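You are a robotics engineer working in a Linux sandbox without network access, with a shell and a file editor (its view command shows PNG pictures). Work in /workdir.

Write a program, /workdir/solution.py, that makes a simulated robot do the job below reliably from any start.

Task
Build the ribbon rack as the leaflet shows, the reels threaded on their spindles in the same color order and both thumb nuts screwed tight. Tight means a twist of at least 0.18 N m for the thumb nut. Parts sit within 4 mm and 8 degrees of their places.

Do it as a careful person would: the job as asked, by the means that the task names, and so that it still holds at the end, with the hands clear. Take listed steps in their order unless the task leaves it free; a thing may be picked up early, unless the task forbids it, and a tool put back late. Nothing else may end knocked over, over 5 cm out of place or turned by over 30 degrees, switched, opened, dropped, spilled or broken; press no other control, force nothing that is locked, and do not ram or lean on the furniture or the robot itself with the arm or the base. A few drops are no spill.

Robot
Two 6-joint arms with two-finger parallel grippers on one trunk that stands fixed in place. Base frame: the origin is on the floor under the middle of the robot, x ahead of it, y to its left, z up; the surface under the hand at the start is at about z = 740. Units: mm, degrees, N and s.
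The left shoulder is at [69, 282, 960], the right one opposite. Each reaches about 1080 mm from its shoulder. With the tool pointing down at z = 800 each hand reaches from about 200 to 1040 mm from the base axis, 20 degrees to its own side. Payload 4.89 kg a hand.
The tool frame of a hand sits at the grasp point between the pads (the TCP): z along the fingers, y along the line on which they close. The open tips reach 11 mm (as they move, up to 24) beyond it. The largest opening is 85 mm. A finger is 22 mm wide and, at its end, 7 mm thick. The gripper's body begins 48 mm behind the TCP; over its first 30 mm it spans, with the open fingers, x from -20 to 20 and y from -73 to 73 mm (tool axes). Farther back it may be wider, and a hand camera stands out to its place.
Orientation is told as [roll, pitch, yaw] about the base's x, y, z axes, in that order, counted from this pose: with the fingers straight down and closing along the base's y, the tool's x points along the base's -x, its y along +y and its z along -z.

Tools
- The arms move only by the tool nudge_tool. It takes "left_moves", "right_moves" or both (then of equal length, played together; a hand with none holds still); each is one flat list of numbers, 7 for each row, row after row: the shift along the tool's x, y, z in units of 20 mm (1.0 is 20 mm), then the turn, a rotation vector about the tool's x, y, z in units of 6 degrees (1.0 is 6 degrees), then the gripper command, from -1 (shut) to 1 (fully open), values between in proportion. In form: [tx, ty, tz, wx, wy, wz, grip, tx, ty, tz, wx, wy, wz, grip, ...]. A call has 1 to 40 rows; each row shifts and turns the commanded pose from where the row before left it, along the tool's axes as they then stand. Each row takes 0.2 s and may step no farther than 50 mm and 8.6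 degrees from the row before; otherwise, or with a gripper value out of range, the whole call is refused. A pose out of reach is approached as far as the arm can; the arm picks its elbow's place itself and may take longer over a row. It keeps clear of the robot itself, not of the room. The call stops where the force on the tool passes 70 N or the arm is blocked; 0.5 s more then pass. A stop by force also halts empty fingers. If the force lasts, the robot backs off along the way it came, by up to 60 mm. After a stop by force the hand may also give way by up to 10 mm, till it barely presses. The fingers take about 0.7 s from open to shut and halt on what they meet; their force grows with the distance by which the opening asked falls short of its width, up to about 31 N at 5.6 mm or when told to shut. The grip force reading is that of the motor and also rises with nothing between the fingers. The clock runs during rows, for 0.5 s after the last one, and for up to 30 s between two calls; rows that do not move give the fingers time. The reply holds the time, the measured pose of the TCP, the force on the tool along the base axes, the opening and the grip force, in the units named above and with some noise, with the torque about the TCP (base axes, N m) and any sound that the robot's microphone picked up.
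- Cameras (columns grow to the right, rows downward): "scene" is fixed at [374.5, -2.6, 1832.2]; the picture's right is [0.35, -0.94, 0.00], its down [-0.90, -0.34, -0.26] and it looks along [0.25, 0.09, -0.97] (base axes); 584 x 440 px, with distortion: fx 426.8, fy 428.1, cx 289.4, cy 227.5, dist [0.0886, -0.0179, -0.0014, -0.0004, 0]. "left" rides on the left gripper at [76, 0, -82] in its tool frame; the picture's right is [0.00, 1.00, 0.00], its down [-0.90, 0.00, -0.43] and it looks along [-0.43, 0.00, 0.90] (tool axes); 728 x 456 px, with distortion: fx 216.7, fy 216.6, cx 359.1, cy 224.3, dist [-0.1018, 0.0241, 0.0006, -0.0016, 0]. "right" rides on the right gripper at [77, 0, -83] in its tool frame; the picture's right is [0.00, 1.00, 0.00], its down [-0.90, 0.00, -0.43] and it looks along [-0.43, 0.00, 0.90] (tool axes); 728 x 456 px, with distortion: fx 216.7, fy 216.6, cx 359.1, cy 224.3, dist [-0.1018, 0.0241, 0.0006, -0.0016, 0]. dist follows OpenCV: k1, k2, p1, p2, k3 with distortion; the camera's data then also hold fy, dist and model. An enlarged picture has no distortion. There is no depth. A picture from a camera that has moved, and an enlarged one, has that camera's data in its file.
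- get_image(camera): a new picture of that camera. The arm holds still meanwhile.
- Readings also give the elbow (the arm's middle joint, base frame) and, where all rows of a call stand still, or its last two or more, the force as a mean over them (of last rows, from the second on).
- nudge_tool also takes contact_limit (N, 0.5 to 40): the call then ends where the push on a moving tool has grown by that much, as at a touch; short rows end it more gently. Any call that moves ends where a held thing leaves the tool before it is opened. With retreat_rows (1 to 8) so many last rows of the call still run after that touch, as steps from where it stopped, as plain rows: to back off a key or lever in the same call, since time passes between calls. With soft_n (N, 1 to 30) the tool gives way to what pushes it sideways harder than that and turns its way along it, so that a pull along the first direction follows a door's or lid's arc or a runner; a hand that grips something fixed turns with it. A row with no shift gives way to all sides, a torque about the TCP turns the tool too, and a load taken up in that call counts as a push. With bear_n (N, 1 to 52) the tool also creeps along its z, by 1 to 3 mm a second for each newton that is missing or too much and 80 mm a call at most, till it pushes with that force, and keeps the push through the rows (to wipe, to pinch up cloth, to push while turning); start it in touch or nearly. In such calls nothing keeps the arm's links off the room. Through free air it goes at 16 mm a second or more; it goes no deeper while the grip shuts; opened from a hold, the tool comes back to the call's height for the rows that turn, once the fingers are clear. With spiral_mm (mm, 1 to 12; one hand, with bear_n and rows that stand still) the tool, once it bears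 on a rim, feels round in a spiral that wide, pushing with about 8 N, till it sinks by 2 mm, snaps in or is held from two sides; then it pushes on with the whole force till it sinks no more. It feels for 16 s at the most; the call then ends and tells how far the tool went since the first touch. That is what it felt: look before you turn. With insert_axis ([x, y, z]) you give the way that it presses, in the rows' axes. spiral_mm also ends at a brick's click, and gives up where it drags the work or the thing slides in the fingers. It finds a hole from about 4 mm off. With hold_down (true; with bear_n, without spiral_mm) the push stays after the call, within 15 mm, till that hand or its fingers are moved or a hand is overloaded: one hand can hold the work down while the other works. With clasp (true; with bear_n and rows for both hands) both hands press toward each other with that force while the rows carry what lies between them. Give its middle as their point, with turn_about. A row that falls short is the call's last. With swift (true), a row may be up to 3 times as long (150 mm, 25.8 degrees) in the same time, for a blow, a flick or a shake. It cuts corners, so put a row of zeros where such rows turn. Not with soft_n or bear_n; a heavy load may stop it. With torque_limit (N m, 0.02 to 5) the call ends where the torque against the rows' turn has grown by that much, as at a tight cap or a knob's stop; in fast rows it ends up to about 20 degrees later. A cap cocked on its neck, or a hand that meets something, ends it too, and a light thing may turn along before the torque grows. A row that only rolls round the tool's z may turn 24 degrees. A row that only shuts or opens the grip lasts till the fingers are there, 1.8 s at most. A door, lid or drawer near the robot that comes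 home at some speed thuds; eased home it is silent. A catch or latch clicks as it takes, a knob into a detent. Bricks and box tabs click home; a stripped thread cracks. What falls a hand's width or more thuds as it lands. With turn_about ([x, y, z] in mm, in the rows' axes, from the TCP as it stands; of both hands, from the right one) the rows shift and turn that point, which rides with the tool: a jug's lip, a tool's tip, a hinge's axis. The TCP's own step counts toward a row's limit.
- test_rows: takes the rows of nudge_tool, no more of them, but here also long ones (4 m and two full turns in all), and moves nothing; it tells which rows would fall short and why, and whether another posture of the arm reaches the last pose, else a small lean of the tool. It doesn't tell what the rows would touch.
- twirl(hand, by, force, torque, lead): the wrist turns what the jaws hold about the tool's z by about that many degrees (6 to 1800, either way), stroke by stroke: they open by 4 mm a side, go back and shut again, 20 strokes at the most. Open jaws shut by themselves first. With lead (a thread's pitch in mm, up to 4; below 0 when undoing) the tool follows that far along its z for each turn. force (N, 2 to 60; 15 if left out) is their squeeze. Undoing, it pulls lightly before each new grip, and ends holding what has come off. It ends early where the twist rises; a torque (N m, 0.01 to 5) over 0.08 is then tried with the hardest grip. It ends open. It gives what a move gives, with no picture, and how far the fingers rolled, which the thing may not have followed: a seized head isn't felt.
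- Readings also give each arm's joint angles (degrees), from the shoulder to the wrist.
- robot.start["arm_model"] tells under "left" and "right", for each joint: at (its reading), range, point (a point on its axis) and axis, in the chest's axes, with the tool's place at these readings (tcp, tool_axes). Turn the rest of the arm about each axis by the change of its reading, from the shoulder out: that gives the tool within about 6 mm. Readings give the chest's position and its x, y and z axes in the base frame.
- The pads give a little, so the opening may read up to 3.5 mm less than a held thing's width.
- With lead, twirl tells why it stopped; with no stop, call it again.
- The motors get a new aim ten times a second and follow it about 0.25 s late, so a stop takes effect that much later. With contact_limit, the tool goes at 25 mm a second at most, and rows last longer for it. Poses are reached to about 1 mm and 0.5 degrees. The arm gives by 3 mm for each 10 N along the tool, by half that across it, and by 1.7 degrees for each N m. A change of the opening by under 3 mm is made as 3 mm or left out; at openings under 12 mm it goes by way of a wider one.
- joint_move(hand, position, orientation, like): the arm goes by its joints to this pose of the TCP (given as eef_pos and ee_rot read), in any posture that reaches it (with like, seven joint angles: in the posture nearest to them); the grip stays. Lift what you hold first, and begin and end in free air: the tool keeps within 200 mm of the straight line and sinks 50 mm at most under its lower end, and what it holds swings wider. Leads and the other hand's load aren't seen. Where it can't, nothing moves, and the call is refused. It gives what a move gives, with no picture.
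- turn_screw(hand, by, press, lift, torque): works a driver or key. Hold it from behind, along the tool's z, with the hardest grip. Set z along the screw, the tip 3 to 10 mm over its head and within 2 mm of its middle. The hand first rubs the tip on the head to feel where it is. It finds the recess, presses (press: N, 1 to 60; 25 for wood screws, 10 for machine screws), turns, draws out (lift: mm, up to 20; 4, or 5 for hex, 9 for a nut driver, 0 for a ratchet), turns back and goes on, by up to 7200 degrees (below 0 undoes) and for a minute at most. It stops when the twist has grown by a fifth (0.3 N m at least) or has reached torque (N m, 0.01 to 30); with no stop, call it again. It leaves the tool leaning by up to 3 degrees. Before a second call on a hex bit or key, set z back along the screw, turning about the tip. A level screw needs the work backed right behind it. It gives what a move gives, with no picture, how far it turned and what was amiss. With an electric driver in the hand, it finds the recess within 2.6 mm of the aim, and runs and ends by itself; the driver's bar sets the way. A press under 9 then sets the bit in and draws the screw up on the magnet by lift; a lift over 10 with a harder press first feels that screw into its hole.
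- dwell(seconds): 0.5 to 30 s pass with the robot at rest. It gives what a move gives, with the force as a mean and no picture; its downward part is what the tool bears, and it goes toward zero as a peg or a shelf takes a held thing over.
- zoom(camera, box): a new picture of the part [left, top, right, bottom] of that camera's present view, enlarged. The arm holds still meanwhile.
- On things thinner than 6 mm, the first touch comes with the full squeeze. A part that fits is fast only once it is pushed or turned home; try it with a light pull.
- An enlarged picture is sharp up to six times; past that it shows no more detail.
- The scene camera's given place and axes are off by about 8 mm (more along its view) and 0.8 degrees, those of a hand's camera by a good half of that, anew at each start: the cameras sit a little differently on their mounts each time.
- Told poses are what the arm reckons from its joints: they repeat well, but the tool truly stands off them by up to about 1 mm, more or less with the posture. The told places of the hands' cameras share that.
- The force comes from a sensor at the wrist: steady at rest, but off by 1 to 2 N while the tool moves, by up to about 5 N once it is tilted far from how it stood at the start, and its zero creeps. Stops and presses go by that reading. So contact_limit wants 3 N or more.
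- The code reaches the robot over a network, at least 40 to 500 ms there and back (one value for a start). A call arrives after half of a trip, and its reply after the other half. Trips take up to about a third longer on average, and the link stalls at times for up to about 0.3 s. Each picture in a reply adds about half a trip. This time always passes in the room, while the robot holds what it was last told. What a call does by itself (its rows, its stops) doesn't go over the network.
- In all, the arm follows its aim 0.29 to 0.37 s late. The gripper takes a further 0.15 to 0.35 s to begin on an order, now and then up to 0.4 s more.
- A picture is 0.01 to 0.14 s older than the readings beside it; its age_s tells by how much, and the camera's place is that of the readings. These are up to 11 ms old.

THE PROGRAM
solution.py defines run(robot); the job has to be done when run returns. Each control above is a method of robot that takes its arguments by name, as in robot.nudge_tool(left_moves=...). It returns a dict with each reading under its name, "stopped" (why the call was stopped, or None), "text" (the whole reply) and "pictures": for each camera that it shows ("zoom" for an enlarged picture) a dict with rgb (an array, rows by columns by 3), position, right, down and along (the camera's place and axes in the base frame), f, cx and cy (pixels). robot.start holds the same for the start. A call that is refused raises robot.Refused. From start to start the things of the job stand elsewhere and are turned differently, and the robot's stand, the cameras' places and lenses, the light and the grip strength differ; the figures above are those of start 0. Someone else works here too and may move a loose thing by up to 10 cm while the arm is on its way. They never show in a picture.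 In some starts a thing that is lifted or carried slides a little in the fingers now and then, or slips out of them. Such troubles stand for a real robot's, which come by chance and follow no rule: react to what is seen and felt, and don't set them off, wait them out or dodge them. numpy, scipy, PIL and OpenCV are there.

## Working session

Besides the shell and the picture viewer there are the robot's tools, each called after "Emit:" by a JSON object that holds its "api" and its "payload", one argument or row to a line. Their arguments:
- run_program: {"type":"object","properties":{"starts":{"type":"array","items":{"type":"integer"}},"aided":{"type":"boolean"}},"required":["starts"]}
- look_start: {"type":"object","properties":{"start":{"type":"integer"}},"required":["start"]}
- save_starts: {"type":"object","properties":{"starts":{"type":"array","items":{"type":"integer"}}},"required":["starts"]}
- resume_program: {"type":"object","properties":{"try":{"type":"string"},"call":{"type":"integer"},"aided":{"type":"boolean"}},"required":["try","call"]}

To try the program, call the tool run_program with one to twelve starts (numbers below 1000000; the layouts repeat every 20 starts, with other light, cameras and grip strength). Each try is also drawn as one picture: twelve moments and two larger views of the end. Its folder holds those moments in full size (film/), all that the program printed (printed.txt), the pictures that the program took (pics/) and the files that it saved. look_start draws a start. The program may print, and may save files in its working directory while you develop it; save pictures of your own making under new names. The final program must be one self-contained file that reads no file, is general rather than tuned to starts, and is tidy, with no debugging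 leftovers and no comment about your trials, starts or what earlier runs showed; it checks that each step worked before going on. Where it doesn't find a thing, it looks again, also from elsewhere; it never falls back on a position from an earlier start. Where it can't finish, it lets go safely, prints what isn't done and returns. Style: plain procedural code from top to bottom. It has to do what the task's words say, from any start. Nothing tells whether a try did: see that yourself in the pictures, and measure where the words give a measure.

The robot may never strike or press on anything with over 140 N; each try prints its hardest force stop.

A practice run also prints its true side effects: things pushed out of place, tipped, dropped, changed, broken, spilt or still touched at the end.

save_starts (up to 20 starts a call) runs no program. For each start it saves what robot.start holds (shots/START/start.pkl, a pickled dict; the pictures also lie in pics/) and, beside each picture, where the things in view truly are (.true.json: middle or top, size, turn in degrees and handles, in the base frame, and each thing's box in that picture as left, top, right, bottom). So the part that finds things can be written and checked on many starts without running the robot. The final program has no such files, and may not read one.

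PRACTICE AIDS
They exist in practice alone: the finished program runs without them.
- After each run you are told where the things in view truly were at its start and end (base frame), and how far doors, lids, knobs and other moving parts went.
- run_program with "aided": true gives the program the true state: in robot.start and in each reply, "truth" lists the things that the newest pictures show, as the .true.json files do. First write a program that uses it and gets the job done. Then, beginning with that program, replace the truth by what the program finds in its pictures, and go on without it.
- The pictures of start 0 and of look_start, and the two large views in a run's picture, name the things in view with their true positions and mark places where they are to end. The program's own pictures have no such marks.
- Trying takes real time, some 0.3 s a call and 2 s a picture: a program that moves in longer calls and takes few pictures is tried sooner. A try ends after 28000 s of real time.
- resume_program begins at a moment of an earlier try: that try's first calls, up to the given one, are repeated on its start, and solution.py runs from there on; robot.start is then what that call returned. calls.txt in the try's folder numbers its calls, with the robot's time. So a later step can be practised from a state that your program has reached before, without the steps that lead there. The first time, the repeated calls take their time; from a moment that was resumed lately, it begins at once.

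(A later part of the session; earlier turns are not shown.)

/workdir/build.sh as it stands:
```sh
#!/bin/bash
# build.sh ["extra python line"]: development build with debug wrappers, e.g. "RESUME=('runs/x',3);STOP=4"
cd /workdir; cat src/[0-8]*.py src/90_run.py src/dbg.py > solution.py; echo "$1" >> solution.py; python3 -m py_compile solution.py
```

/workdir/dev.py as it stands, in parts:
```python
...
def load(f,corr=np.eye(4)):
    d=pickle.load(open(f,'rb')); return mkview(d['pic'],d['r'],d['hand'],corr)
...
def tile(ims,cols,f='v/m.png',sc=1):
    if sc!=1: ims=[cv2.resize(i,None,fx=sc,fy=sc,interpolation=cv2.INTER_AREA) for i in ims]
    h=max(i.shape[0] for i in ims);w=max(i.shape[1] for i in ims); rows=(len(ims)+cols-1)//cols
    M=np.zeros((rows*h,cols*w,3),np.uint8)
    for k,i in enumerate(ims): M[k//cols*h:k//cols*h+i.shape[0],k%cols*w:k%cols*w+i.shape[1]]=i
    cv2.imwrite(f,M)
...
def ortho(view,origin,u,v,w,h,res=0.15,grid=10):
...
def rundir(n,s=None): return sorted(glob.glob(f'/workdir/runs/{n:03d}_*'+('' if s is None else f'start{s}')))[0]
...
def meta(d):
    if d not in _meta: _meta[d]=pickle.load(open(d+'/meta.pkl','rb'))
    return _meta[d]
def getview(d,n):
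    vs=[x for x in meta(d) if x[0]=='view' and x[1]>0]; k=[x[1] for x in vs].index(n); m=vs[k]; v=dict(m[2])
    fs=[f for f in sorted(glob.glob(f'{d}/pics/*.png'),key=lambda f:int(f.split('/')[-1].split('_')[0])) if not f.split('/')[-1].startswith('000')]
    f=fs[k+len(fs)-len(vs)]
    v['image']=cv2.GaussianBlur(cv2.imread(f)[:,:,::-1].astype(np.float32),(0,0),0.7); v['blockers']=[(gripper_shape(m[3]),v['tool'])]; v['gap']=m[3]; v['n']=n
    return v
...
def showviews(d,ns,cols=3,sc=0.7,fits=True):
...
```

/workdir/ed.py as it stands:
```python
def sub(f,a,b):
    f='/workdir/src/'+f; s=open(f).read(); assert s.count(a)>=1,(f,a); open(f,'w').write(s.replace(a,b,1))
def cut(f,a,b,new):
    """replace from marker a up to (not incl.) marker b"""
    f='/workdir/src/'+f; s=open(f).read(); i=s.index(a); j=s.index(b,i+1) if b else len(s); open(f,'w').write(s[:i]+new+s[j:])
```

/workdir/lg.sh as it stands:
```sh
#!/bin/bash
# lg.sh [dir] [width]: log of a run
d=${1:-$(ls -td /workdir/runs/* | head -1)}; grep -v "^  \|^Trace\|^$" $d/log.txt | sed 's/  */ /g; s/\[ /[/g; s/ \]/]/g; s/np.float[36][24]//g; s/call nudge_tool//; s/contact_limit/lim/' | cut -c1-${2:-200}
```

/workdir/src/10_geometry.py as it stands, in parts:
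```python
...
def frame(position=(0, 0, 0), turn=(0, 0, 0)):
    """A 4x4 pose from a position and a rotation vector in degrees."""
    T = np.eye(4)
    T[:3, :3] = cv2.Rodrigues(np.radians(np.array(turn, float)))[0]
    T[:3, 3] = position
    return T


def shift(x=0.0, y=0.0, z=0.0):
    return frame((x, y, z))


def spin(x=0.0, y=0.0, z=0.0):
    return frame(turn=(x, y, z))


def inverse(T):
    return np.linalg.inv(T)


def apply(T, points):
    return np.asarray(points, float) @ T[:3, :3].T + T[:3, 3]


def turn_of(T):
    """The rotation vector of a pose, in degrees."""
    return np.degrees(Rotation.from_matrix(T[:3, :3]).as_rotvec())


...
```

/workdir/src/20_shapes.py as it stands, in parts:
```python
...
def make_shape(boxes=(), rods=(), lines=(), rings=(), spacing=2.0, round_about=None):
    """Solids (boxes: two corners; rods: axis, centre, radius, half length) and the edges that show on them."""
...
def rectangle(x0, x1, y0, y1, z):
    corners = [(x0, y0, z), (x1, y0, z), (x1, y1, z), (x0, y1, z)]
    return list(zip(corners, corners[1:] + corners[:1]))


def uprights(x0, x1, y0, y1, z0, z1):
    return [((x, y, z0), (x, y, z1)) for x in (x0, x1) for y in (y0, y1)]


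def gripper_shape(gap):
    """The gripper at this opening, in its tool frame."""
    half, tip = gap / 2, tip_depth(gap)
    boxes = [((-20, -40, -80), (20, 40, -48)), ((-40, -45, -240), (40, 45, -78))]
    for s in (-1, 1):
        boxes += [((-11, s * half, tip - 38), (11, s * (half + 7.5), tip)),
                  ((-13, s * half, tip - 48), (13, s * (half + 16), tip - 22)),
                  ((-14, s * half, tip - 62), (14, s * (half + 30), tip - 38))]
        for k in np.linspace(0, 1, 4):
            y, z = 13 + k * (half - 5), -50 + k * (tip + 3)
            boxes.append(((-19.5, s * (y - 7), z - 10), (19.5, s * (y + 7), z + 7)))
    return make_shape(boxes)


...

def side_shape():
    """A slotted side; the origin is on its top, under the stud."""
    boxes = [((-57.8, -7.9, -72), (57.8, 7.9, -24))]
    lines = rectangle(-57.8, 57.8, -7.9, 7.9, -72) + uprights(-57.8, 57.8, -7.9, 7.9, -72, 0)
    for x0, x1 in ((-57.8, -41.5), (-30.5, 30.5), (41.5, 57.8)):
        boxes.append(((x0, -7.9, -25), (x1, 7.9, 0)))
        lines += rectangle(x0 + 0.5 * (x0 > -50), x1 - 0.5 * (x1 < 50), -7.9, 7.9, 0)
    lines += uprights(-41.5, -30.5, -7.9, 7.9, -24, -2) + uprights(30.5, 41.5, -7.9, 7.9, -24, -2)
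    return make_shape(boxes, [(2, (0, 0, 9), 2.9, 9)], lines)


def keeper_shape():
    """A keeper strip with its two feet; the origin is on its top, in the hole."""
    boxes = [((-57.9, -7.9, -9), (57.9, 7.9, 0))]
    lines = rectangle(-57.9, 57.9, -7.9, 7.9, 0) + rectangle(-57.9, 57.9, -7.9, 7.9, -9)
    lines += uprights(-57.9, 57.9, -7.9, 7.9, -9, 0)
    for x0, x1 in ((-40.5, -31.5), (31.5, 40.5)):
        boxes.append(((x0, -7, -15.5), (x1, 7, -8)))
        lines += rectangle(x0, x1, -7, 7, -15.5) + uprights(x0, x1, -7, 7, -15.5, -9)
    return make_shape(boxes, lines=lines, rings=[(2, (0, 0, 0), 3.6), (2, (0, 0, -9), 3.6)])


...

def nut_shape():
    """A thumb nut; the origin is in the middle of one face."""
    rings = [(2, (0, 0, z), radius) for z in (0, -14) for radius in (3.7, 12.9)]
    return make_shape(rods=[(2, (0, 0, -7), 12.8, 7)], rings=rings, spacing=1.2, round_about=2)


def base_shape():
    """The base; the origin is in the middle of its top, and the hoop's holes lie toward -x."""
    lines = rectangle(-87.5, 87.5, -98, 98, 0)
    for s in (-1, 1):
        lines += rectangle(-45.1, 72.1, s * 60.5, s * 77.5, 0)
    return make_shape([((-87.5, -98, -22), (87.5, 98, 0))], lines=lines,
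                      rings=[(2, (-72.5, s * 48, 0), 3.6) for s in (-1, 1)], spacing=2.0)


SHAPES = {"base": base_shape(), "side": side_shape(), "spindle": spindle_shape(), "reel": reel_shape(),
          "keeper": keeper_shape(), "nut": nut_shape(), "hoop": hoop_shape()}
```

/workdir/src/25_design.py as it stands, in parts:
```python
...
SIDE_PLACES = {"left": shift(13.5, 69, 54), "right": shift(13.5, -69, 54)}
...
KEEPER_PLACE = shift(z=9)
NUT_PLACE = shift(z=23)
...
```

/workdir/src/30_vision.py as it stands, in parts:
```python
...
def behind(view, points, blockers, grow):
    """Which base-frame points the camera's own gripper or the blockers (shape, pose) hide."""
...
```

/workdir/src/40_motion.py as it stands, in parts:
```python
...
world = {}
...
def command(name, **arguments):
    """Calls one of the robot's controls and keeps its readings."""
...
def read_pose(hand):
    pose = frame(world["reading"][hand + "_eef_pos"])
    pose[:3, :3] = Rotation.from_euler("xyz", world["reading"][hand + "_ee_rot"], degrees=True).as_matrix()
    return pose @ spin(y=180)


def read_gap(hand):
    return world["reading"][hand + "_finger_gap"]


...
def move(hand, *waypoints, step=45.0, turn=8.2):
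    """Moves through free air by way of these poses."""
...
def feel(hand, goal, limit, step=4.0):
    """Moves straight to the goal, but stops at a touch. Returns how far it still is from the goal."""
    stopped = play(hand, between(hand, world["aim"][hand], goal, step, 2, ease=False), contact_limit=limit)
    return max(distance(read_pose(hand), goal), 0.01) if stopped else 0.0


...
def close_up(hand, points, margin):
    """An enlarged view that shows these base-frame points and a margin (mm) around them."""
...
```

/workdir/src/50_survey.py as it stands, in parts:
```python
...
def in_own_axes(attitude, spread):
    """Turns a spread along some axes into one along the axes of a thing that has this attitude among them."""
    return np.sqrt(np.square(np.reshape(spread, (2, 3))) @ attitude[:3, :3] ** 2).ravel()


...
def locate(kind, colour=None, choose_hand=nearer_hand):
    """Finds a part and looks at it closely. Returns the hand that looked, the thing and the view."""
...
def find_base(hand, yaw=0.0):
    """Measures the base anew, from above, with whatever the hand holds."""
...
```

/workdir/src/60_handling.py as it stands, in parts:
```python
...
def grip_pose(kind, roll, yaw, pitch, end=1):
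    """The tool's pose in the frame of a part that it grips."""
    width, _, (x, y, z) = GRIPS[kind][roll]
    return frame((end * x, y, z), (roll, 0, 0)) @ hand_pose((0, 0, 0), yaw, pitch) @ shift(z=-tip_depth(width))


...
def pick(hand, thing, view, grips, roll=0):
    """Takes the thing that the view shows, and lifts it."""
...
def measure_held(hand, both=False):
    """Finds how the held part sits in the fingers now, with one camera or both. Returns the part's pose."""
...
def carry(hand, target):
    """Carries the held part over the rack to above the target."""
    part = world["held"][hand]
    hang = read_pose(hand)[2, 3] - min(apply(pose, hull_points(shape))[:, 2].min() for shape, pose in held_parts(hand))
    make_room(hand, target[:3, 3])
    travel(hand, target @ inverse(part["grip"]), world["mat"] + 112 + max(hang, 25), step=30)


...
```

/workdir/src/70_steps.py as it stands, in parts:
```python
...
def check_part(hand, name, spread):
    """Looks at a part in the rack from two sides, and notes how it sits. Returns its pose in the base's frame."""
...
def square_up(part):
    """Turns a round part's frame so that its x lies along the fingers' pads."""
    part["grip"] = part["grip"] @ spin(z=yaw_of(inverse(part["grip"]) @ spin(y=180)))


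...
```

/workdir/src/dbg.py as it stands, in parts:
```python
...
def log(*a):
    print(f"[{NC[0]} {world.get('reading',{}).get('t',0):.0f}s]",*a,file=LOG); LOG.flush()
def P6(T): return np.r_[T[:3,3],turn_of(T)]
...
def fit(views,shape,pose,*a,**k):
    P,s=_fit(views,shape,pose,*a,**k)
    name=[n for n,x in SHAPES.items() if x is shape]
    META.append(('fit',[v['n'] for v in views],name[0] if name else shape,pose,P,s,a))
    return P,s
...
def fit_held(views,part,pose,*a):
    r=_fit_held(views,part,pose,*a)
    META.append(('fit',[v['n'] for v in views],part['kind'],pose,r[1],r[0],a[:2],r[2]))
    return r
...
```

View /workdir/v/m.png

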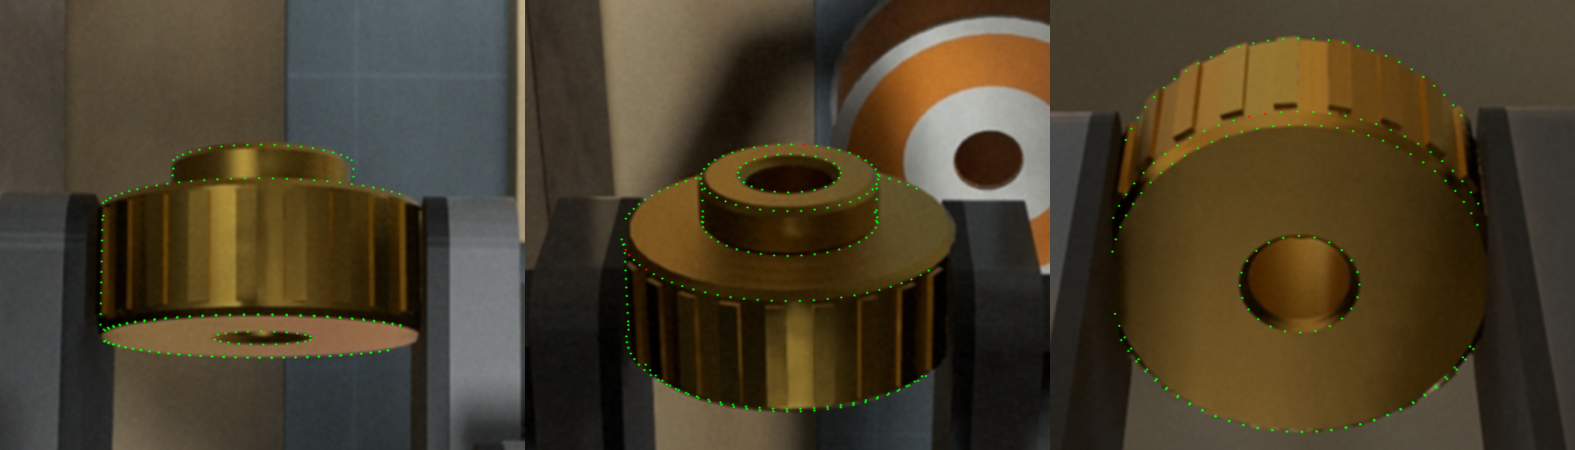

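```bash
cd /workdir && python3 - <<'E'
from ed import *
cut('20_shapes.py','def nut_shape','def base_shape','''def nut_shape():
    """A thumb nut; the origin is in the middle of its top, and its boss is underneath."""
    rings = [(2, (0, 0, z), radius) for z, radius in ((0, 3.8), (0, 12.4), (-9.4, 12.8), (-13.8, 7), (-14, 3.8))]
    return make_shape(rods=[(2, (0, 0, -5), 12.7, 4.5), (2, (0, 0, -7), 6.9, 6.8)], rings=rings, spacing=1.2,
                      round_about=2)


''')
E
cat > v/x1.py <<'E'
RESUME=('runs/014_start3',3);SKIP=(3,4,6,8)
def fit_nut(side):
    hand='right'
    if not world['held'][hand]:
        hand, thing, view = locate("nut", None, lambda p:'right')
        pick(hand, thing, view, [(0, grip_pose("nut", 0, yaw, 0)) for yaw in range(0, 360, 15)])
        square_up(world["held"][hand])
    part=world['held'][hand]; g=part['grip'].copy(); log(P6(spin(y=180)@g))
    find_base(hand)
    place = check_part(hand, f"{side} keeper", (1, 0.6, 1, 1, 0.5, 0.5)) @ inverse(KEEPER_PLACE) @ NUT_PLACE
    seat = frame((world["base"] @ place)[:3, 3])
    carry(hand, shift(z=26) @ seat)
    move(hand,shift(z=13)@seat@inverse(g))
    measure_held(hand); part['grip']=g
    for dx in (0,1,-1,2,-2):
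        move(hand,shift(z=13)@seat@inverse(g),shift(x=dx,z=12)@seat@inverse(g))
        feel(hand,shift(x=dx,z=0)@seat@inverse(g),3,1.3)
        log('dx',dx,(inverse(seat)@read_pose(hand)@g)[:3,3])
        move(hand,shift(z=8)@world['aim'][hand])
    move(hand,shift(x=2.5,z=10.5)@seat@inverse(g))
    r=command('nudge_tool',right_moves=[0,0,0,0,0,0,-1]*3,bear_n=6,spiral_mm=4)
    log((inverse(seat)@read_pose(hand)@g)[:3,3])
    close_up(hand,[seat[:3,3]],25)
    world["held"][hand] = None
    for _ in range(3):
        reply = command("twirl", hand=hand, by=1800, torque=0.25, lead=1.0)
        log((inverse(seat)@read_pose(hand)@g)[:3,3]); log(reply['text'])
        close_up(hand,[seat[:3,3]],25)
        if "stopped" in reply["text"]:
            break
    world["aim"][hand] = read_pose(hand)
    world["opening"][hand] = read_gap(hand)
    move(hand, shift(z=45) @ world["aim"][hand], step=15)
    world["built"][f"{side} nut"] = ("nut", place, {})
    check_part(hand, f"{side} nut", (1, 1, 3, 2, 2, 0))
E
./build.sh "$(cat v/x1.py)"
```

```text
(no output)
```

Emit:
{"api": "resume_program", "payload": {
  "try": "014_start3",
  "call": 89,
  "aided": true
}}

```text
start 3: the program ran to its end; ended at 457 s after 157 calls; force stops 0; side effects: ribbon strip is still touched; picture: runs/020_start3/film.png
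truly, at the start (base frame, mm): rack base middle [785.0, -100.0, 759.0], turned -90.0 degrees; slotted side middle [825.0, 55.0, 793.0], turned -90.0 degrees; keeper strip middle [563.0, 238.0, 748.0], turned 8.0 degrees; slotted side middle [825.0, 115.0, 793.0], turned -90.0 degrees; keeper strip middle [720.0, 94.0, 756.0], turned -154.0 degrees; spindle middle [815.0, 236.0, 765.0], turned 90.0 degrees; ribbon reel middle [973.0, -362.0, 751.0], turned -146.0 degrees; ribbon reel middle [616.0, -70.0, 759.0], turned -24.0 degrees; ribbon reel middle [749.0, -371.0, 759.0], turned 31.0 degrees; ribbon reel middle [871.0, -251.0, 759.0], turned 104.0 degrees; spindle middle [815.0, 286.0, 765.0], turned 90.0 degrees; ribbon reel middle [574.0, -407.0, 757.0], turned -71.0 degrees; ribbon reel middle [670.0, -523.0, 759.0], turned 122.0 degrees; ribbon reel middle [746.0, -244.0, 759.0], turned 12.0 degrees; ribbon reel middle [799.0, -539.0, 757.0], turned 101.0 degrees; guide hoop middle [635.0, 85.0, 774.0], turned -90.0 degrees
truly, at the end (base frame, mm): rack base middle [785.0, -100.0, 759.0], turned -90.0 degrees; slotted side middle [799.0, -168.0, 797.0], turned -90.0 degrees; keeper strip middle [563.0, 238.0, 748.0], turned 8.0 degrees; slotted side middle [798.0, -31.0, 797.0], turned -90.0 degrees; keeper strip middle [800.0, -167.0, 857.0], turned 89.0 degrees; spindle middle [815.0, 236.0, 765.0], turned 90.0 degrees; ribbon reel middle [973.0, -362.0, 751.0], turned -146.0 degrees; ribbon reel middle [616.0, -70.0, 759.0], turned -24.0 degrees; ribbon reel middle [749.0, -371.0, 759.0], turned 31.0 degrees; ribbon reel middle [871.0, -251.0, 759.0], turned 104.0 degrees; spindle middle [815.0, 286.0, 765.0], turned 90.0 degrees; ribbon reel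 middle [574.0, -407.0, 757.0], turned -71.0 degrees; ribbon reel middle [670.0, -523.0, 759.0], turned 122.0 degrees; ribbon reel middle [746.0, -244.0, 759.0], turned 12.0 degrees; ribbon reel middle [799.0, -539.0, 757.0], turned 101.0 degrees; guide hoop middle [635.0, 85.0, 774.0], turned -90.0 degrees
```

```bash
cd /workdir && ./lg.sh "" 330 | grep -v "^left_\|^right_\|^chest\|^t:" | tail -62
```

```text
[157 294s] line_up left err [-0.08 0.28 -0.34] [-0.35 0.07 -0.09]
[158 299s]  left {'lim': 5.0} [789.1, -167.0, 852.2] F [1.0, 0.3, 1.2] M [-0.04, 0.13, 0.01] gap 16.0 | stopped in row 20 (left hand): touch; the commanded pose now lies on the row's line, as far along as the tool got
[158 299s] lower high 3.66
[159 301s] SETBACK the keeper does not go home
[163 310s] find_base [785.55 -99.12 769.85 0. 0. 0.05] 0.98
[167 315s] check_part right side [12.03 -68.57 55.95 0.33 0.22 -0.14] 0.84 TE [-0.5 0.5 2.3]
[170 323s] measure_held left keeper [-3.35 0.41 -17.31 32.04 0.23 -176.87] 0.93 TE [-0.1 0.3 1.3]
[172 326s] measure_held left keeper [-3.3 0.41 -17.42 31.36 0.26 -177.04] 0.93 TE [0.1 -0.1 1.2]
[174 328s] measure_held left keeper [-3.76 0.52 -17. 31.01 0.25 -177.11] 0.93 TE [0.3 -0.2 1.4]
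[176 330s] measure_held left keeper [-3.35 0.43 -17.49 32.05 0.27 -176.9] 0.93 TE [-0.1 0. 1.1]
[176 330s] line_up left err [-0.66 -0.27 0.08] [0. 0.42 0.01]
[177 335s]  left {'lim': 5.0} [787.9, -167.2, 852.6] F [1.5, -0.1, 1.6] M [0.01, 0.2, 0.03] gap 16.0 | stopped in row 20 (left hand): touch; the commanded pose now lies on the row's line, as far along as the tool got
[177 335s] lower high 2.58
[180 339s] measure_held left keeper [-3.33 0.44 -17.59 32.06 0.3 -176.88] 0.89 TE [-0.3 -0.6 1.4]
[180 339s] line_up left err [0.06 0.1 0.39] [0.02 -0.2 0.05]
[181 343s]  left {'lim': 5.0} [788.4, -167.1, 855.9] F [0.3, -0.3, -0.1] M [0.03, 0.03, 0.02] gap 16.0 | stopped in row 18 (left hand): touch; the commanded pose now lies on the row's line, as far along as the tool got
[181 343s] lower high 5.89
[184 346s] measure_held left keeper [-3.3 0.45 -17.58 31.91 0.34 -176.91] 0.89 TE [-0.2 -0.7 1.4]
[186 349s] measure_held left keeper [-3.4 0.49 -17.51 32.17 0.37 -176.88] 0.93 TE [-0.5 -0.7 1.4]
[186 349s] line_up left err [-0.18 0.03 0.39] [-0.03 -0.11 0.02]
[187 354s]  left {'lim': 5.0} [787.9, -167.1, 852.8] F [0.6, -0.1, 1.7] M [-0.05, 0.12, -0.01] gap 16.0 | stopped in row 20 (left hand): touch; the commanded pose now lies on the row's line, as far along as the tool got
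[187 354s] lower high 2.79
[188 355s] SETBACK the keeper does not go home
[192 365s] find_base [785.65 -99.01 769.81 0. 0. 0.03] 0.98
[196 369s] check_part right side [12.97 -68.7 56.59 0.67 0.02 -0.21] 0.79 TE [0.6 1.6 2.9]
[199 378s] measure_held left keeper [-3.21 0.43 -17.59 31.79 0.39 -176.96] 0.95 TE [0.1 -0.2 0.9]
[201 380s] measure_held left keeper [-3.26 0.46 -17.63 31.55 0.4 -177.] 0.94 TE [0.4 -0.6 1.]
[201 380s] line_up left err [-0.3 0.11 0.37] [0.14 -0.46 0.]
[202 383s]  left {'lim': 5.0} [789.1, -167.0, 868.0] F [-0.2, 0.6, 0.8] M [-0.11, 0.06, -0.02] gap 16.0 | stopped in row 9 (left hand): touch; the commanded pose now lies on the row's line, as far along as the tool got
[202 383s] lower high 17.27
[205 386s] measure_held left keeper [-3.31 0.43 -17.67 31.88 0.42 -176.93] 0.94 TE [0.5 -0.1 0.5]
[207 388s] measure_held left keeper [-3.31 0.43 -17.58 31.74 0.43 -176.99] 0.92 TE [-0.7 -0.3 0.9]
[207 388s] line_up left err [-0.36 0.39 0.22] [0.11 0.16 -0.01]
[208 393s]  left {'lim': 5.0} [789.3, -167.3, 853.0] F [0.8, 0.2, 1.2] M [-0.06, 0.11, -0.01] gap 16.0 | stopped in row 20 (left hand): touch; the commanded pose now lies on the row's line, as far along as the tool got
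[208 393s] lower high 2.62
[211 397s] measure_held left keeper [-3.37 0.51 -17.52 32.02 0.44 -176.89] 0.89 TE [0.3 -0.5 1.3]
[213 399s] measure_held left keeper [-3.44 0.48 -17.48 32.4 0.49 -176.81] 0.91 TE [-0.3 -0.4 1.1]
[213 399s] line_up left err [0.05 0.35 -0.6] [-0.03 0.35 0.06]
[214 404s]  left {'lim': 5.0} [789.3, -167.4, 853.0] F [0.8, 0.7, 1.4] M [-0.12, 0.18, -0.01] gap 16.0 | stopped in row 20 (left hand): touch; the commanded pose now lies on the row's line, as far along as the tool got
[214 404s] lower high 2.6
[215 406s] SETBACK the keeper does not go home
[219 415s] find_base [785.76 -99.12 770.06 0. 0. 0.05] 0.99
[223 420s] check_part right side [14.28 -68.5 53.69 0.25 -0. -0.21] 0.81 TE [1.1 0.5 0.2]
[226 428s] measure_held left keeper [-3.56 0.48 -18.57 32.13 0.56 -176.88] 0.93 TE [0.2 -0.1 1.2]
[228 431s] measure_held left keeper [-3.51 0.48 -18.73 32.02 0.61 -176.86] 0.86 TE [-0.6 0.1 0.7]
[228 431s] line_up left err [0.28 -0.32 -0.31] [0.06 -0.05 -0.16]
[229 433s]  left {'lim': 5.0} [789.4, -167.4, 868.6] F [0.2, 0.6, 0.1] M [-0.09, 0.1, 0.0] gap 16.0 | stopped in row 7 (left hand): touch; the commanded pose now lies on the row's line, as far along as the tool got
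[229 433s] lower high 19.69
[232 436s] measure_held left keeper [-3.5 0.51 -18.68 31.87 0.63 -176.91] 0.96 TE [-0.1 -0.7 1.]
[234 438s] measure_held left keeper [-3.42 0.47 -18.78 31.49 0.65 -177.] 0.95 TE [-0. -0.6 0.8]
[236 440s] measure_held left keeper [-3.5 0.49 -18.82 31.81 0.68 -176.91] 0.93 TE [-0.4 -0.7 0.7]
[236 440s] line_up left err [-0.44 -0.13 -0.33] [-0.03 0.3 -0.16]
[237 445s]  left {'lim': 5.0} [789.1, -167.4, 853.7] F [0.4, 0.3, 1.9] M [-0.09, 0.23, 0.02] gap 16.0 | stopped in row 19 (left hand): touch; the commanded pose now lies on the row's line, as far along as the tool got
[237 445s] lower high 4.37
[240 448s] measure_held left keeper [-3.41 0.44 -18.88 31.15 0.69 -177.06] 0.96 TE [-0.5 -0.2 0.7]
[242 451s] measure_held left keeper [-3.56 0.47 -18.89 31.87 0.68 -176.88] 0.93 TE [-0.1 -0.4 0.6]
[242 451s] line_up left err [-0.19 0.26 0.59] [-0.06 0.34 -0.15]
[243 453s]  left {'lim': 5.0} [789.8, -167.3, 868.7] F [-0.1, 0.1, 0.4] M [-0.03, 0.03, 0.0] gap 16.0 | stopped in row 8 (left hand): touch; the commanded pose now lies on the row's line, as far along as the tool got
[243 453s] lower high 19.59
[244 455s] SETBACK the keeper does not go home
[246 457s] real time 173.66639375686646
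[246 457s] === step 7 run end
```

```bash
cd /workdir && ./lg.sh "" 200 | head -24; cat > t6.py <<'E'
from dev import *
d=rundir(20)
print([m[1] for m in meta(d) if m[0]=='view'][:24])
showviews(d,[165,167,170,221,223,242],cols=3,sc=0.7)
E
python3 t6.py
```

```text
[89 173s] === step 5 fit_keeper ['right']
[91 176s] examine left keeper@721,94,763 t0 0.88 -> ('keeper@721,94,763 t0 0.93', 0.96, 'TE', '[1.3 0.5 -0.4]')
[95 186s]  left {'lim': 6} [724.2, 88.1, 779.7] F [0.1, -0.6, 0.1] M [0.1, 0.0, -0.01] gap 25.2 | 
[97 190s] pick left keeper@721,94,763 t0 0.93 [721.26 94.46 763.37 0.09 0.07 116.22] gap 16.0 share 0.99
[99 194s] find_base [785.46 -99.1 769.81 0. 0. 0.04] 0.98
[103 199s] check_part right side [12.73 -68.79 55.17 0.23 -0.04 -0.12] 0.75 TE [0.3 1.2 1.5]
[106 207s] measure_held left keeper [-1.95 0.13 -17.62 -28.27 -0.21 177.65] 0.94 TE [0.1 0.1 -0.9]
[108 210s] measure_held left keeper [-2.21 0.25 -16.74 -29.24 -0.18 177.55] 0.88 TE [-0.6 -0.5 0.5]
[110 212s] measure_held left keeper [-2.39 0.31 -16.32 30.31 0.15 -177.42] 0.94 TE [-0.4 0.2 0.9]
[112 214s] measure_held left keeper [-2.99 0.41 -15.69 30.08 0.13 -177.44] 0.92 TE [0.2 -0.7 1.9]
[112 214s] line_up left err [0.92 0.19 0.66] [0.02 -0.3 -0.02]
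[113 218s]  left {'lim': 5.0} [790.0, -167.2, 851.7] F [0.4, 0.0, 1.0] M [-0.02, 0.07, 0.0] gap 16.0 | stopped in row 18 (left hand): touch; the commanded pose now lies on the row's line, as far along
[113 218s] lower high 3.86
[116 222s] measure_held left keeper [-3.05 0.42 -15.68 30.62 0.12 -177.32] 0.92 TE [0.3 0. 1.9]
[118 224s] measure_held left keeper [-2.65 0.38 -16.21 31.81 0.09 -177.] 0.92 TE [0.1 -0.1 1.3]
[118 224s] line_up left err [-0.07 -0.19 0.04] [0.01 0.84 0.12]
[119 229s]  left {'lim': 5.0} [789.7, -167.6, 851.5] F [1.0, -0.2, 1.7] M [0.02, 0.11, 0.0] gap 16.0 | stopped in row 20 (left hand): touch; the commanded pose now lies on the row's line, as far along
[119 229s] lower high 3.14
[122 233s] measure_held left keeper [-2.68 0.38 -16.21 31.72 0.1 -177.03] 0.93 TE [-0.1 -0.8 1.1]
[124 235s] measure_held left keeper [-3.2 0.45 -15.57 31.16 0.12 -177.16] 0.91 TE [0. -0.3 1.5]
[126 237s] measure_held left keeper [-2.75 0.43 -16.08 32.01 0.11 -176.99] 0.93 TE [-0. 0.1 1.2]
[126 237s] line_up left err [-0.22 -0.07 -1.06] [0.05 0.37 0.08]
[127 242s]  left {'lim': 5.0} [788.9, -167.4, 852.1] F [1.5, 0.4, 1.6] M [-0.06, 0.23, -0.01] gap 16.0 | stopped in row 19 (left hand): touch; the commanded pose now lies on the row's line, as far alo
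[127 242s] lower high 4.14
[91, 93, 99, 101, 103, 106, 108, 110, 112, 116, 118, 122, 124, 126, 132, 134, 136, 139, 141, 145, 147, 149, 151, 155]
```

View /workdir/v/m.png

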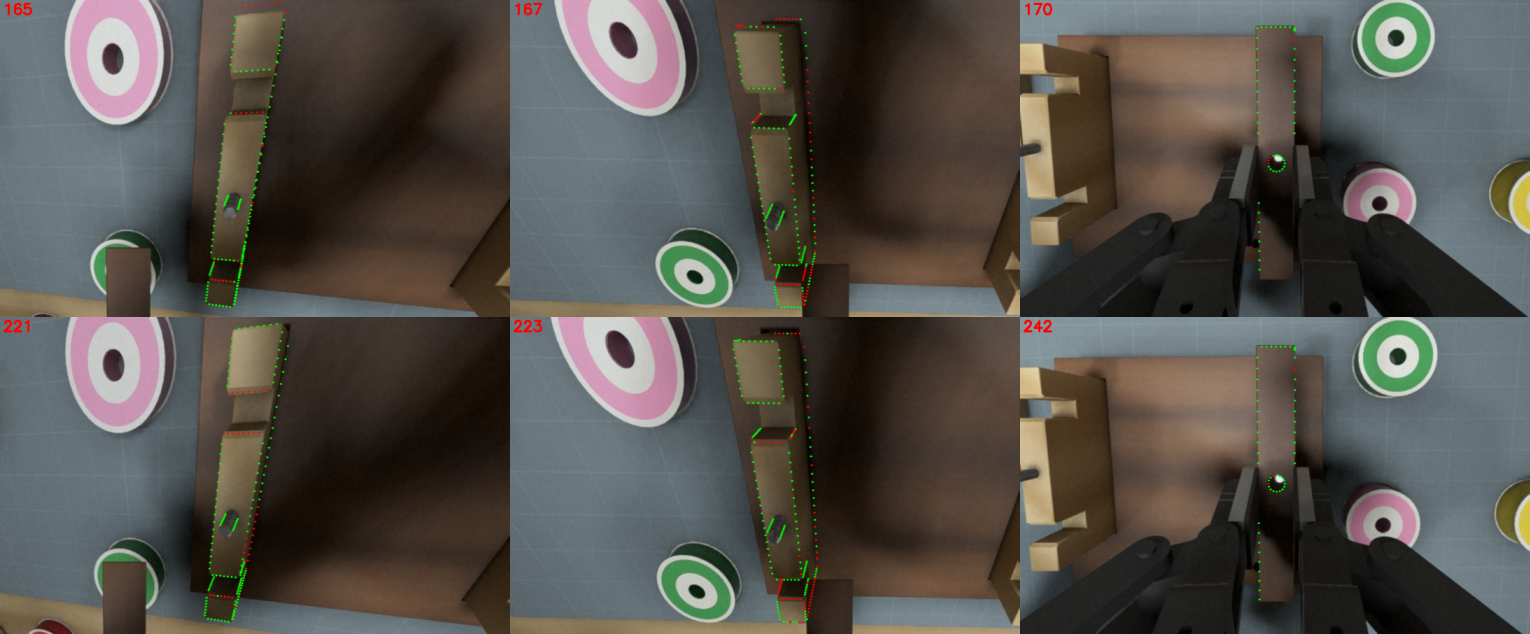

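```bash
cd /workdir && cat > t6.py <<'E'
from dev import *
d=rundir(20); w=pickle.load(open(d+'/world.pkl','rb'))
def tr(n):
    t=[m for m in meta(d) if m[0]=='truth' and m[1]==n][0][2]
    if isinstance(t,dict): t=t.get('things') or [x for v in t.values() for x in (v['things'] if isinstance(v,dict) else v)]
    return t
for n in (106,112,170,242): print(n,[{k:x[k] for k in x if k not in('name','box')} for x in tr(n) if 'keeper' in x['name'] and x['centre'][2]>800])
P=w['base']@SIDE_PLACES['right']
ims=[]
for n in (221,223):
    v=getview(d,n); v['image']=v['image']*1.7
    ims.append(ortho(v,P[:3,3],P[:3,0],-P[:3,1],130,26,0.09,5))
v=getview(d,170); P=w['base']@SIDE_PLACES['left']@shift(y=-7.9,z=-12)
ims.append(ortho(v,P[:3,3],P[:3,0],-P[:3,2],130,40,0.09,5))
cv2.imwrite('v/m.png',np.vstack(ims))
E
python3 t6.py
```

```text
106 [{'centre': [798.0, -168.0, 851.0], 'size': [16.0, 116.0, 16.0], 'yaw': 90.0, 'tilt': 1, 'foot_top_z': [842.0, 859.0]}]
112 [{'centre': [799.0, -167.0, 848.0], 'size': [16.0, 116.0, 16.0], 'yaw': 90.0, 'tilt': 4, 'foot_top_z': [837.0, 860.0]}]
170 [{'centre': [799.0, -168.0, 849.0], 'size': [16.0, 116.0, 16.0], 'yaw': 90.0, 'tilt': 4, 'foot_top_z': [836.0, 861.0]}]
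242 [{'centre': [800.0, -167.0, 848.0], 'size': [16.0, 116.0, 16.0], 'yaw': 89.0, 'tilt': 4, 'foot_top_z': [836.0, 859.0]}]
```

View /workdir/v/m.png

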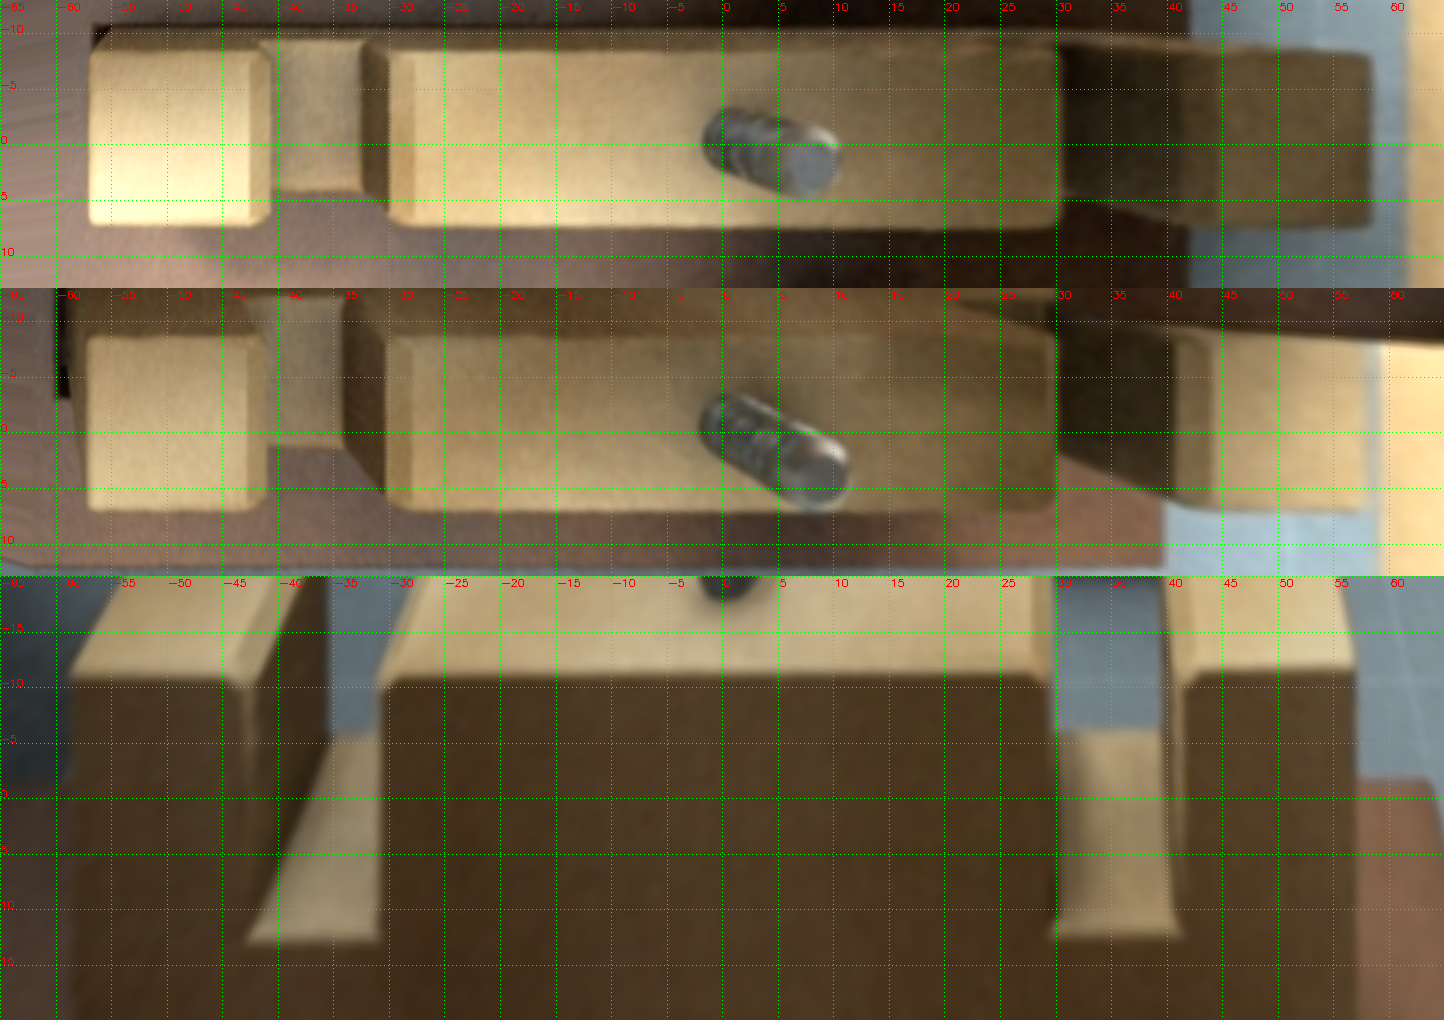

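```bash
cd /workdir && python3 - <<'E'
from ed import *
cut('20_shapes.py','def side_shape','def keeper_shape','''def side_shape():
    """A slotted side, chamfered at its slots; the origin is on its top, under the stud."""
    boxes = [((-57.8, -7.9, -72), (57.8, 7.9, -24))]
    lines = rectangle(-57.8, 57.8, -7.9, 7.9, -72) + uprights(-57.8, 57.8, -7.9, 7.9, -72, 0)
    for x0, x1 in ((-57.8, -41.3), (-30.6, 30.6), (41.3, 57.8)):
        top0, top1 = x0 + 2 * (x0 > -50), x1 - 2 * (x1 < 50)
        boxes += [((x0, -7.9, -25), (x1, 7.9, -2)), ((top0, -7.9, -3), (top1, 7.9, 0))]
        lines += rectangle(top0, top1, -7.9, 7.9, 0)
    for x0, x1 in ((-41.3, -30.6), (30.6, 41.3)):
        lines += rectangle(x0, x1, -7.9, 7.9, -2)[1::2] + uprights(x0, x1, -7.9, 7.9, -24, -2)
    return make_shape(boxes, [(2, (0, 0, 9), 2.9, 9)], lines)


''')
E
cat > t6.py <<'E'
from dev import *
d=rundir(20); w=pickle.load(open(d+'/world.pkl','rb')); world.update(w)
P=w['base']@SIDE_PLACES['right']
for ns in ((101,103),(165,167),(194,196),(221,223)):
    vs=[getview(d,n) for n in ns]
    for sp in ((1,0.6,1,1,0.5,0.5),(1,0.6,0.15,1,0.2,0.5)):
        Q,s=fit(vs,SHAPES['side'],P,sp,4,[(SHAPES['base'],w['base'])]); R=inverse(w['base'])@Q; print(ns,R[:3,3],turn_of(R),round(s,2))
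ims=[]
for dd,n in ((d,106),(rundir(16),159),(rundir(19),97),(rundir(16),188)):
    v=getview(dd,n); im=np.clip(v['image']*1.8,0,255).astype(np.uint8)[:,:,::-1].copy()
    yy,xx=np.mgrid[0:456:4,0:728:4]; rays=np.stack([(xx-v['cx'])/v['f'],(yy-v['cy'])/v['f'],1+0*xx],-1).reshape(-1,3)*200
    h=behind(v,apply(v['pose'],rays),(),0).reshape(xx.shape)
    for y,x in zip(yy[h],xx[h]): im[y,x]=(0,0,255)
    ims.append(im)
tile(ims,2)
E
python3 t6.py
```

```text
(101, 103) [ 13.34 -68.84  54.45] [ 0.37  0.24 -0.18] 0.89
(101, 103) [ 13.4  -68.88  54.12] [ 0.31  0.03 -0.15] 0.9
(165, 167) [ 13.11 -68.7   54.52] [ 0.48  0.02 -0.08] 0.87
(165, 167) [ 13.2  -68.73  54.11] [ 0.47 -0.11 -0.07] 0.88
(194, 196) [ 12.93 -68.78  54.65] [ 0.79  0.22 -0.2 ] 0.89
(194, 196) [ 13.03 -68.95  54.09] [-0.15 -0.11 -0.09] 0.86
(221, 223) [ 14.24 -68.51  53.6 ] [-0.02 -0.35 -0.12] 0.85
(221, 223) [ 14.21 -68.48  53.93] [ 0.1  -0.06 -0.17] 0.85
```

View /workdir/v/m.png

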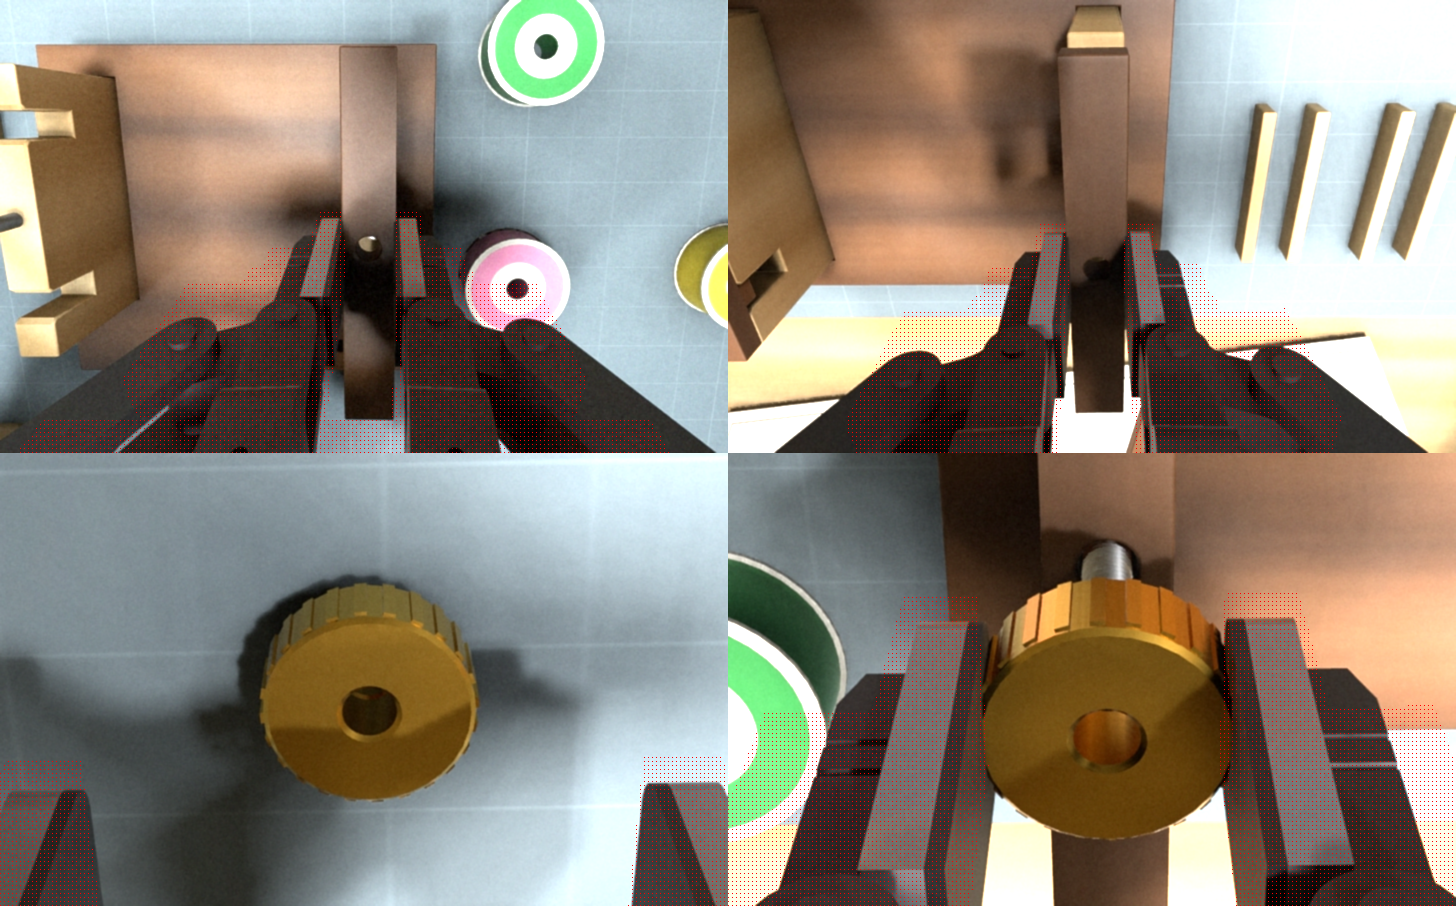

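```bash
cd /workdir && python3 - <<'E'
from ed import *
cut('20_shapes.py','    for s in (-1, 1):\n        boxes += [((-11','    return make_shape(boxes)','''    for s in (-1, 1):
        boxes += [((-11, s * half, tip - 38), (11, s * (half + 7.5), tip - 1)),
                  ((-13, s * (half + 3), tip - 48), (13, s * (half + 16), tip - 22)),
                  ((-14, s * (half + 3), tip - 62), (14, s * (half + 30), tip - 38))]
        for k in np.linspace(0, 1, 4):
            y, z = 13 + k * (half - 5), -50 + k * (tip + 3)
            boxes.append(((-19.5, s * (y - 4), z - 10), (19.5, s * (y + 7), z + 7)))
''')
E
cat > t6.py <<'E'
from dev import *
def run(d,ns,kind,anchor):
  for n in ns:
    v=getview(d,n); part=dict(kind=kind,reels={}); out=[]
    for reach,play in ((2,(0.4,1,0.4,1,0.3,1.5)),(8,(5,1,5,1,8,1.5))):
        s,P,_,_=fit_held([v],part,v['tool']@anchor,in_own_axes(anchor,play),reach,v['blockers'])
        D=inverse(v['tool'])@P; out+=[(D[:3,3]-anchor[:3,3]).round(1),turn_of(D@inverse(anchor)).round(1),round(s,2),'|']
    print(n,*out)
def first(d,n):
    f=[x for x in meta(d) if x[0]=='fit' and n in x[1]][0]; return inverse(getview(d,n)['tool'])@f[3]
d=rundir(20); run(d,[106,108,110,112,116,170,242],'keeper',first(d,106))
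d=rundir(16); run(d,[117,119,121],'keeper',first(d,117));run(d,[159,161],'keeper',first(d,159)); run(d,[188,190,194],'nut',first(d,188))
print('slid'); A=first(d,159)
for D in (shift(z=2),shift(x=2),spin(y=4),spin(y=-10)@shift(z=3)): run(d,[159],'keeper',D@A)
A=first(d,188)
for D in (shift(z=2),shift(x=2),shift(z=16)@spin(y=10)@shift(z=-16)): run(d,[188],'nut',D@A)
d=rundir(14); ns=[x[1][0] for x in meta(d) if x[0]=='fit' and x[2]=='side' and len(x)>7 and len(x[1])==1]; print(ns)
run(d,ns[:2],'side',first(d,ns[0])); run(d,ns[-1:],'side',first(d,ns[-1]))
E
python3 t6.py
```

```text
106 [-0.2  0.3 -0. ] [-0.2 -0.   0.5] 0.95 | [ 0.   0.3 -0.3] [-0.2 -1.4  0.5] 0.94 |
108 [-0.2  0.3 -0. ] [-0.2 -0.   0.5] 0.93 | [-0.2  0.2 -1.1] [-0.1  1.   0.4] 0.94 |
110 [-0.1  0.3  0. ] [-0.2 -0.1  0.6] 0.91 | [-0.4  0.4 -0.7] [-0.2 -1.4  0.5] 0.94 |
112 [-0.1  0.3  0. ] [-0.3 -0.   0.6] 0.89 | [-0.4  0.4 -0.6] [-0.1 -1.6  0.5] 0.92 |
116 [-0.2  0.4  0. ] [-0.2 -0.   0.5] 0.93 | [-0.7  0.2 -0.5] [-0.   0.2  0.3] 0.89 |
170 [0.5 0.5 0.2] [-0.2  0.   0.5] 0.89 | [-0.1  0.2  1. ] [-0.   0.   0.2] 0.87 |
242 [0.4 0.7 0.1] [-0.3  0.   0.5] 0.77 | [0.5 0.3 2. ] [-0.  -1.1  0.1] 0.89 |
117 [ 0.1 -0.6  0. ] [ 0.  -0.  -0.1] 0.91 | [ 1.1 -0.4 -1.4] [-0.   1.2  0.1] 0.94 |
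119 [-0.3 -0.5 -0. ] [-0.  -0.  -0.1] 0.95 | [ 0.2 -0.5 -0.7] [-0.  -0.3 -0.1] 0.96 |
121 [ 0.1 -0.5 -0.1] [-0.  0. -0.] 0.93 | [ 0.3 -0.5 -0.5] [ 0.  -0.6 -0.1] 0.94 |
159 [-0.2  0.2  0.1] [-0.   0.   0.1] 0.75 | [-0.4  0.3  1.7] [ 0.   0.8 -0. ] 0.96 |
161 [-0.2  0.5  0.1] [-0.  -0.  -0.2] 0.73 | [-0.9  0.2  3.2] [ 0.  -0.4 -0.2] 0.96 |
188 [-0.7  0.8 -0.8] [-0.2 -0.   0. ] 0.98 | [-0.   0.9 -1. ] [ 0.1 -4.  -0. ] 1.0 |
190 [-0.7  0.8 -0.8] [-0.2 -0.1  0. ] 0.96 | [ 0.3  0.9 -1.5] [ 0.  -4.3 -0. ] 0.98 |
194 [-0.6  0.8 -0.8] [-0.1 -0.   0. ] 0.93 | [ 0.3  0.9 -1.6] [ 0.1 -4.  -0. ] 0.99 |
slid
159 [-0.5  0.2  0.3] [ 0.   0.2 -0.2] 0.96 | [-0.8  0.2  1.2] [ 0.1 -0.3 -0.2] 0.95 |
159 [-0.3  0.2 -0.1] [0.  0.  0.2] 0.68 | [-2.4  0.3  1.7] [ 0.   0.8 -0. ] 0.95 |
159 [-0.3  0.2  0. ] [ 0.1  0.1 -0.3] 0.69 | [-1.6  0.3  1.7] [ 0.  -3.2 -0. ] 0.93 |
159 [0.3 0.1 0.1] [-0.1  0.   0.4] 0.38 | [ 3.6  0.4 -1.3] [ 0.2 -0.4 -1. ] 0.69 |
188 [-0.7  0.5 -0.5] [ 0.2  0.  -0. ] 0.47 | [ 0.5  0.8 -4.4] [ 0.2  0.9 -0. ] 0.97 |
188 [-0.3 -0.8 -0.2] [ 0.1 -0.  -0. ] 0.43 | [-1.4  0.8 -2.6] [ 0.1  0.9 -0. ] 0.97 |
188 [-0.5  0.8 -0.3] [-0. -0.  0.] 0.58 | [ 0.5  0.9 -2.3] [-0.2 -8.6  0. ] 0.98 |
[52, 52, 54, 56, 76, 78, 80, 82]
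52 [-0.1 -0.1  0.1] [-0.5 -0.1  0.4] 0.7 | [1.2 0.4 6.3] [ 0.3 -1.6  0. ] 0.92 |
52 [-0.1 -0.1  0.1] [-0.5 -0.1  0.4] 0.7 | [1.2 0.4 6.3] [ 0.3 -1.6  0. ] 0.92 |
82 [-0.1 -0.  -0.3] [0.1 0.  0. ] 0.95 | [ 0.1  0.  -0.9] [ 0.  -0.1 -0. ] 0.97 |
```

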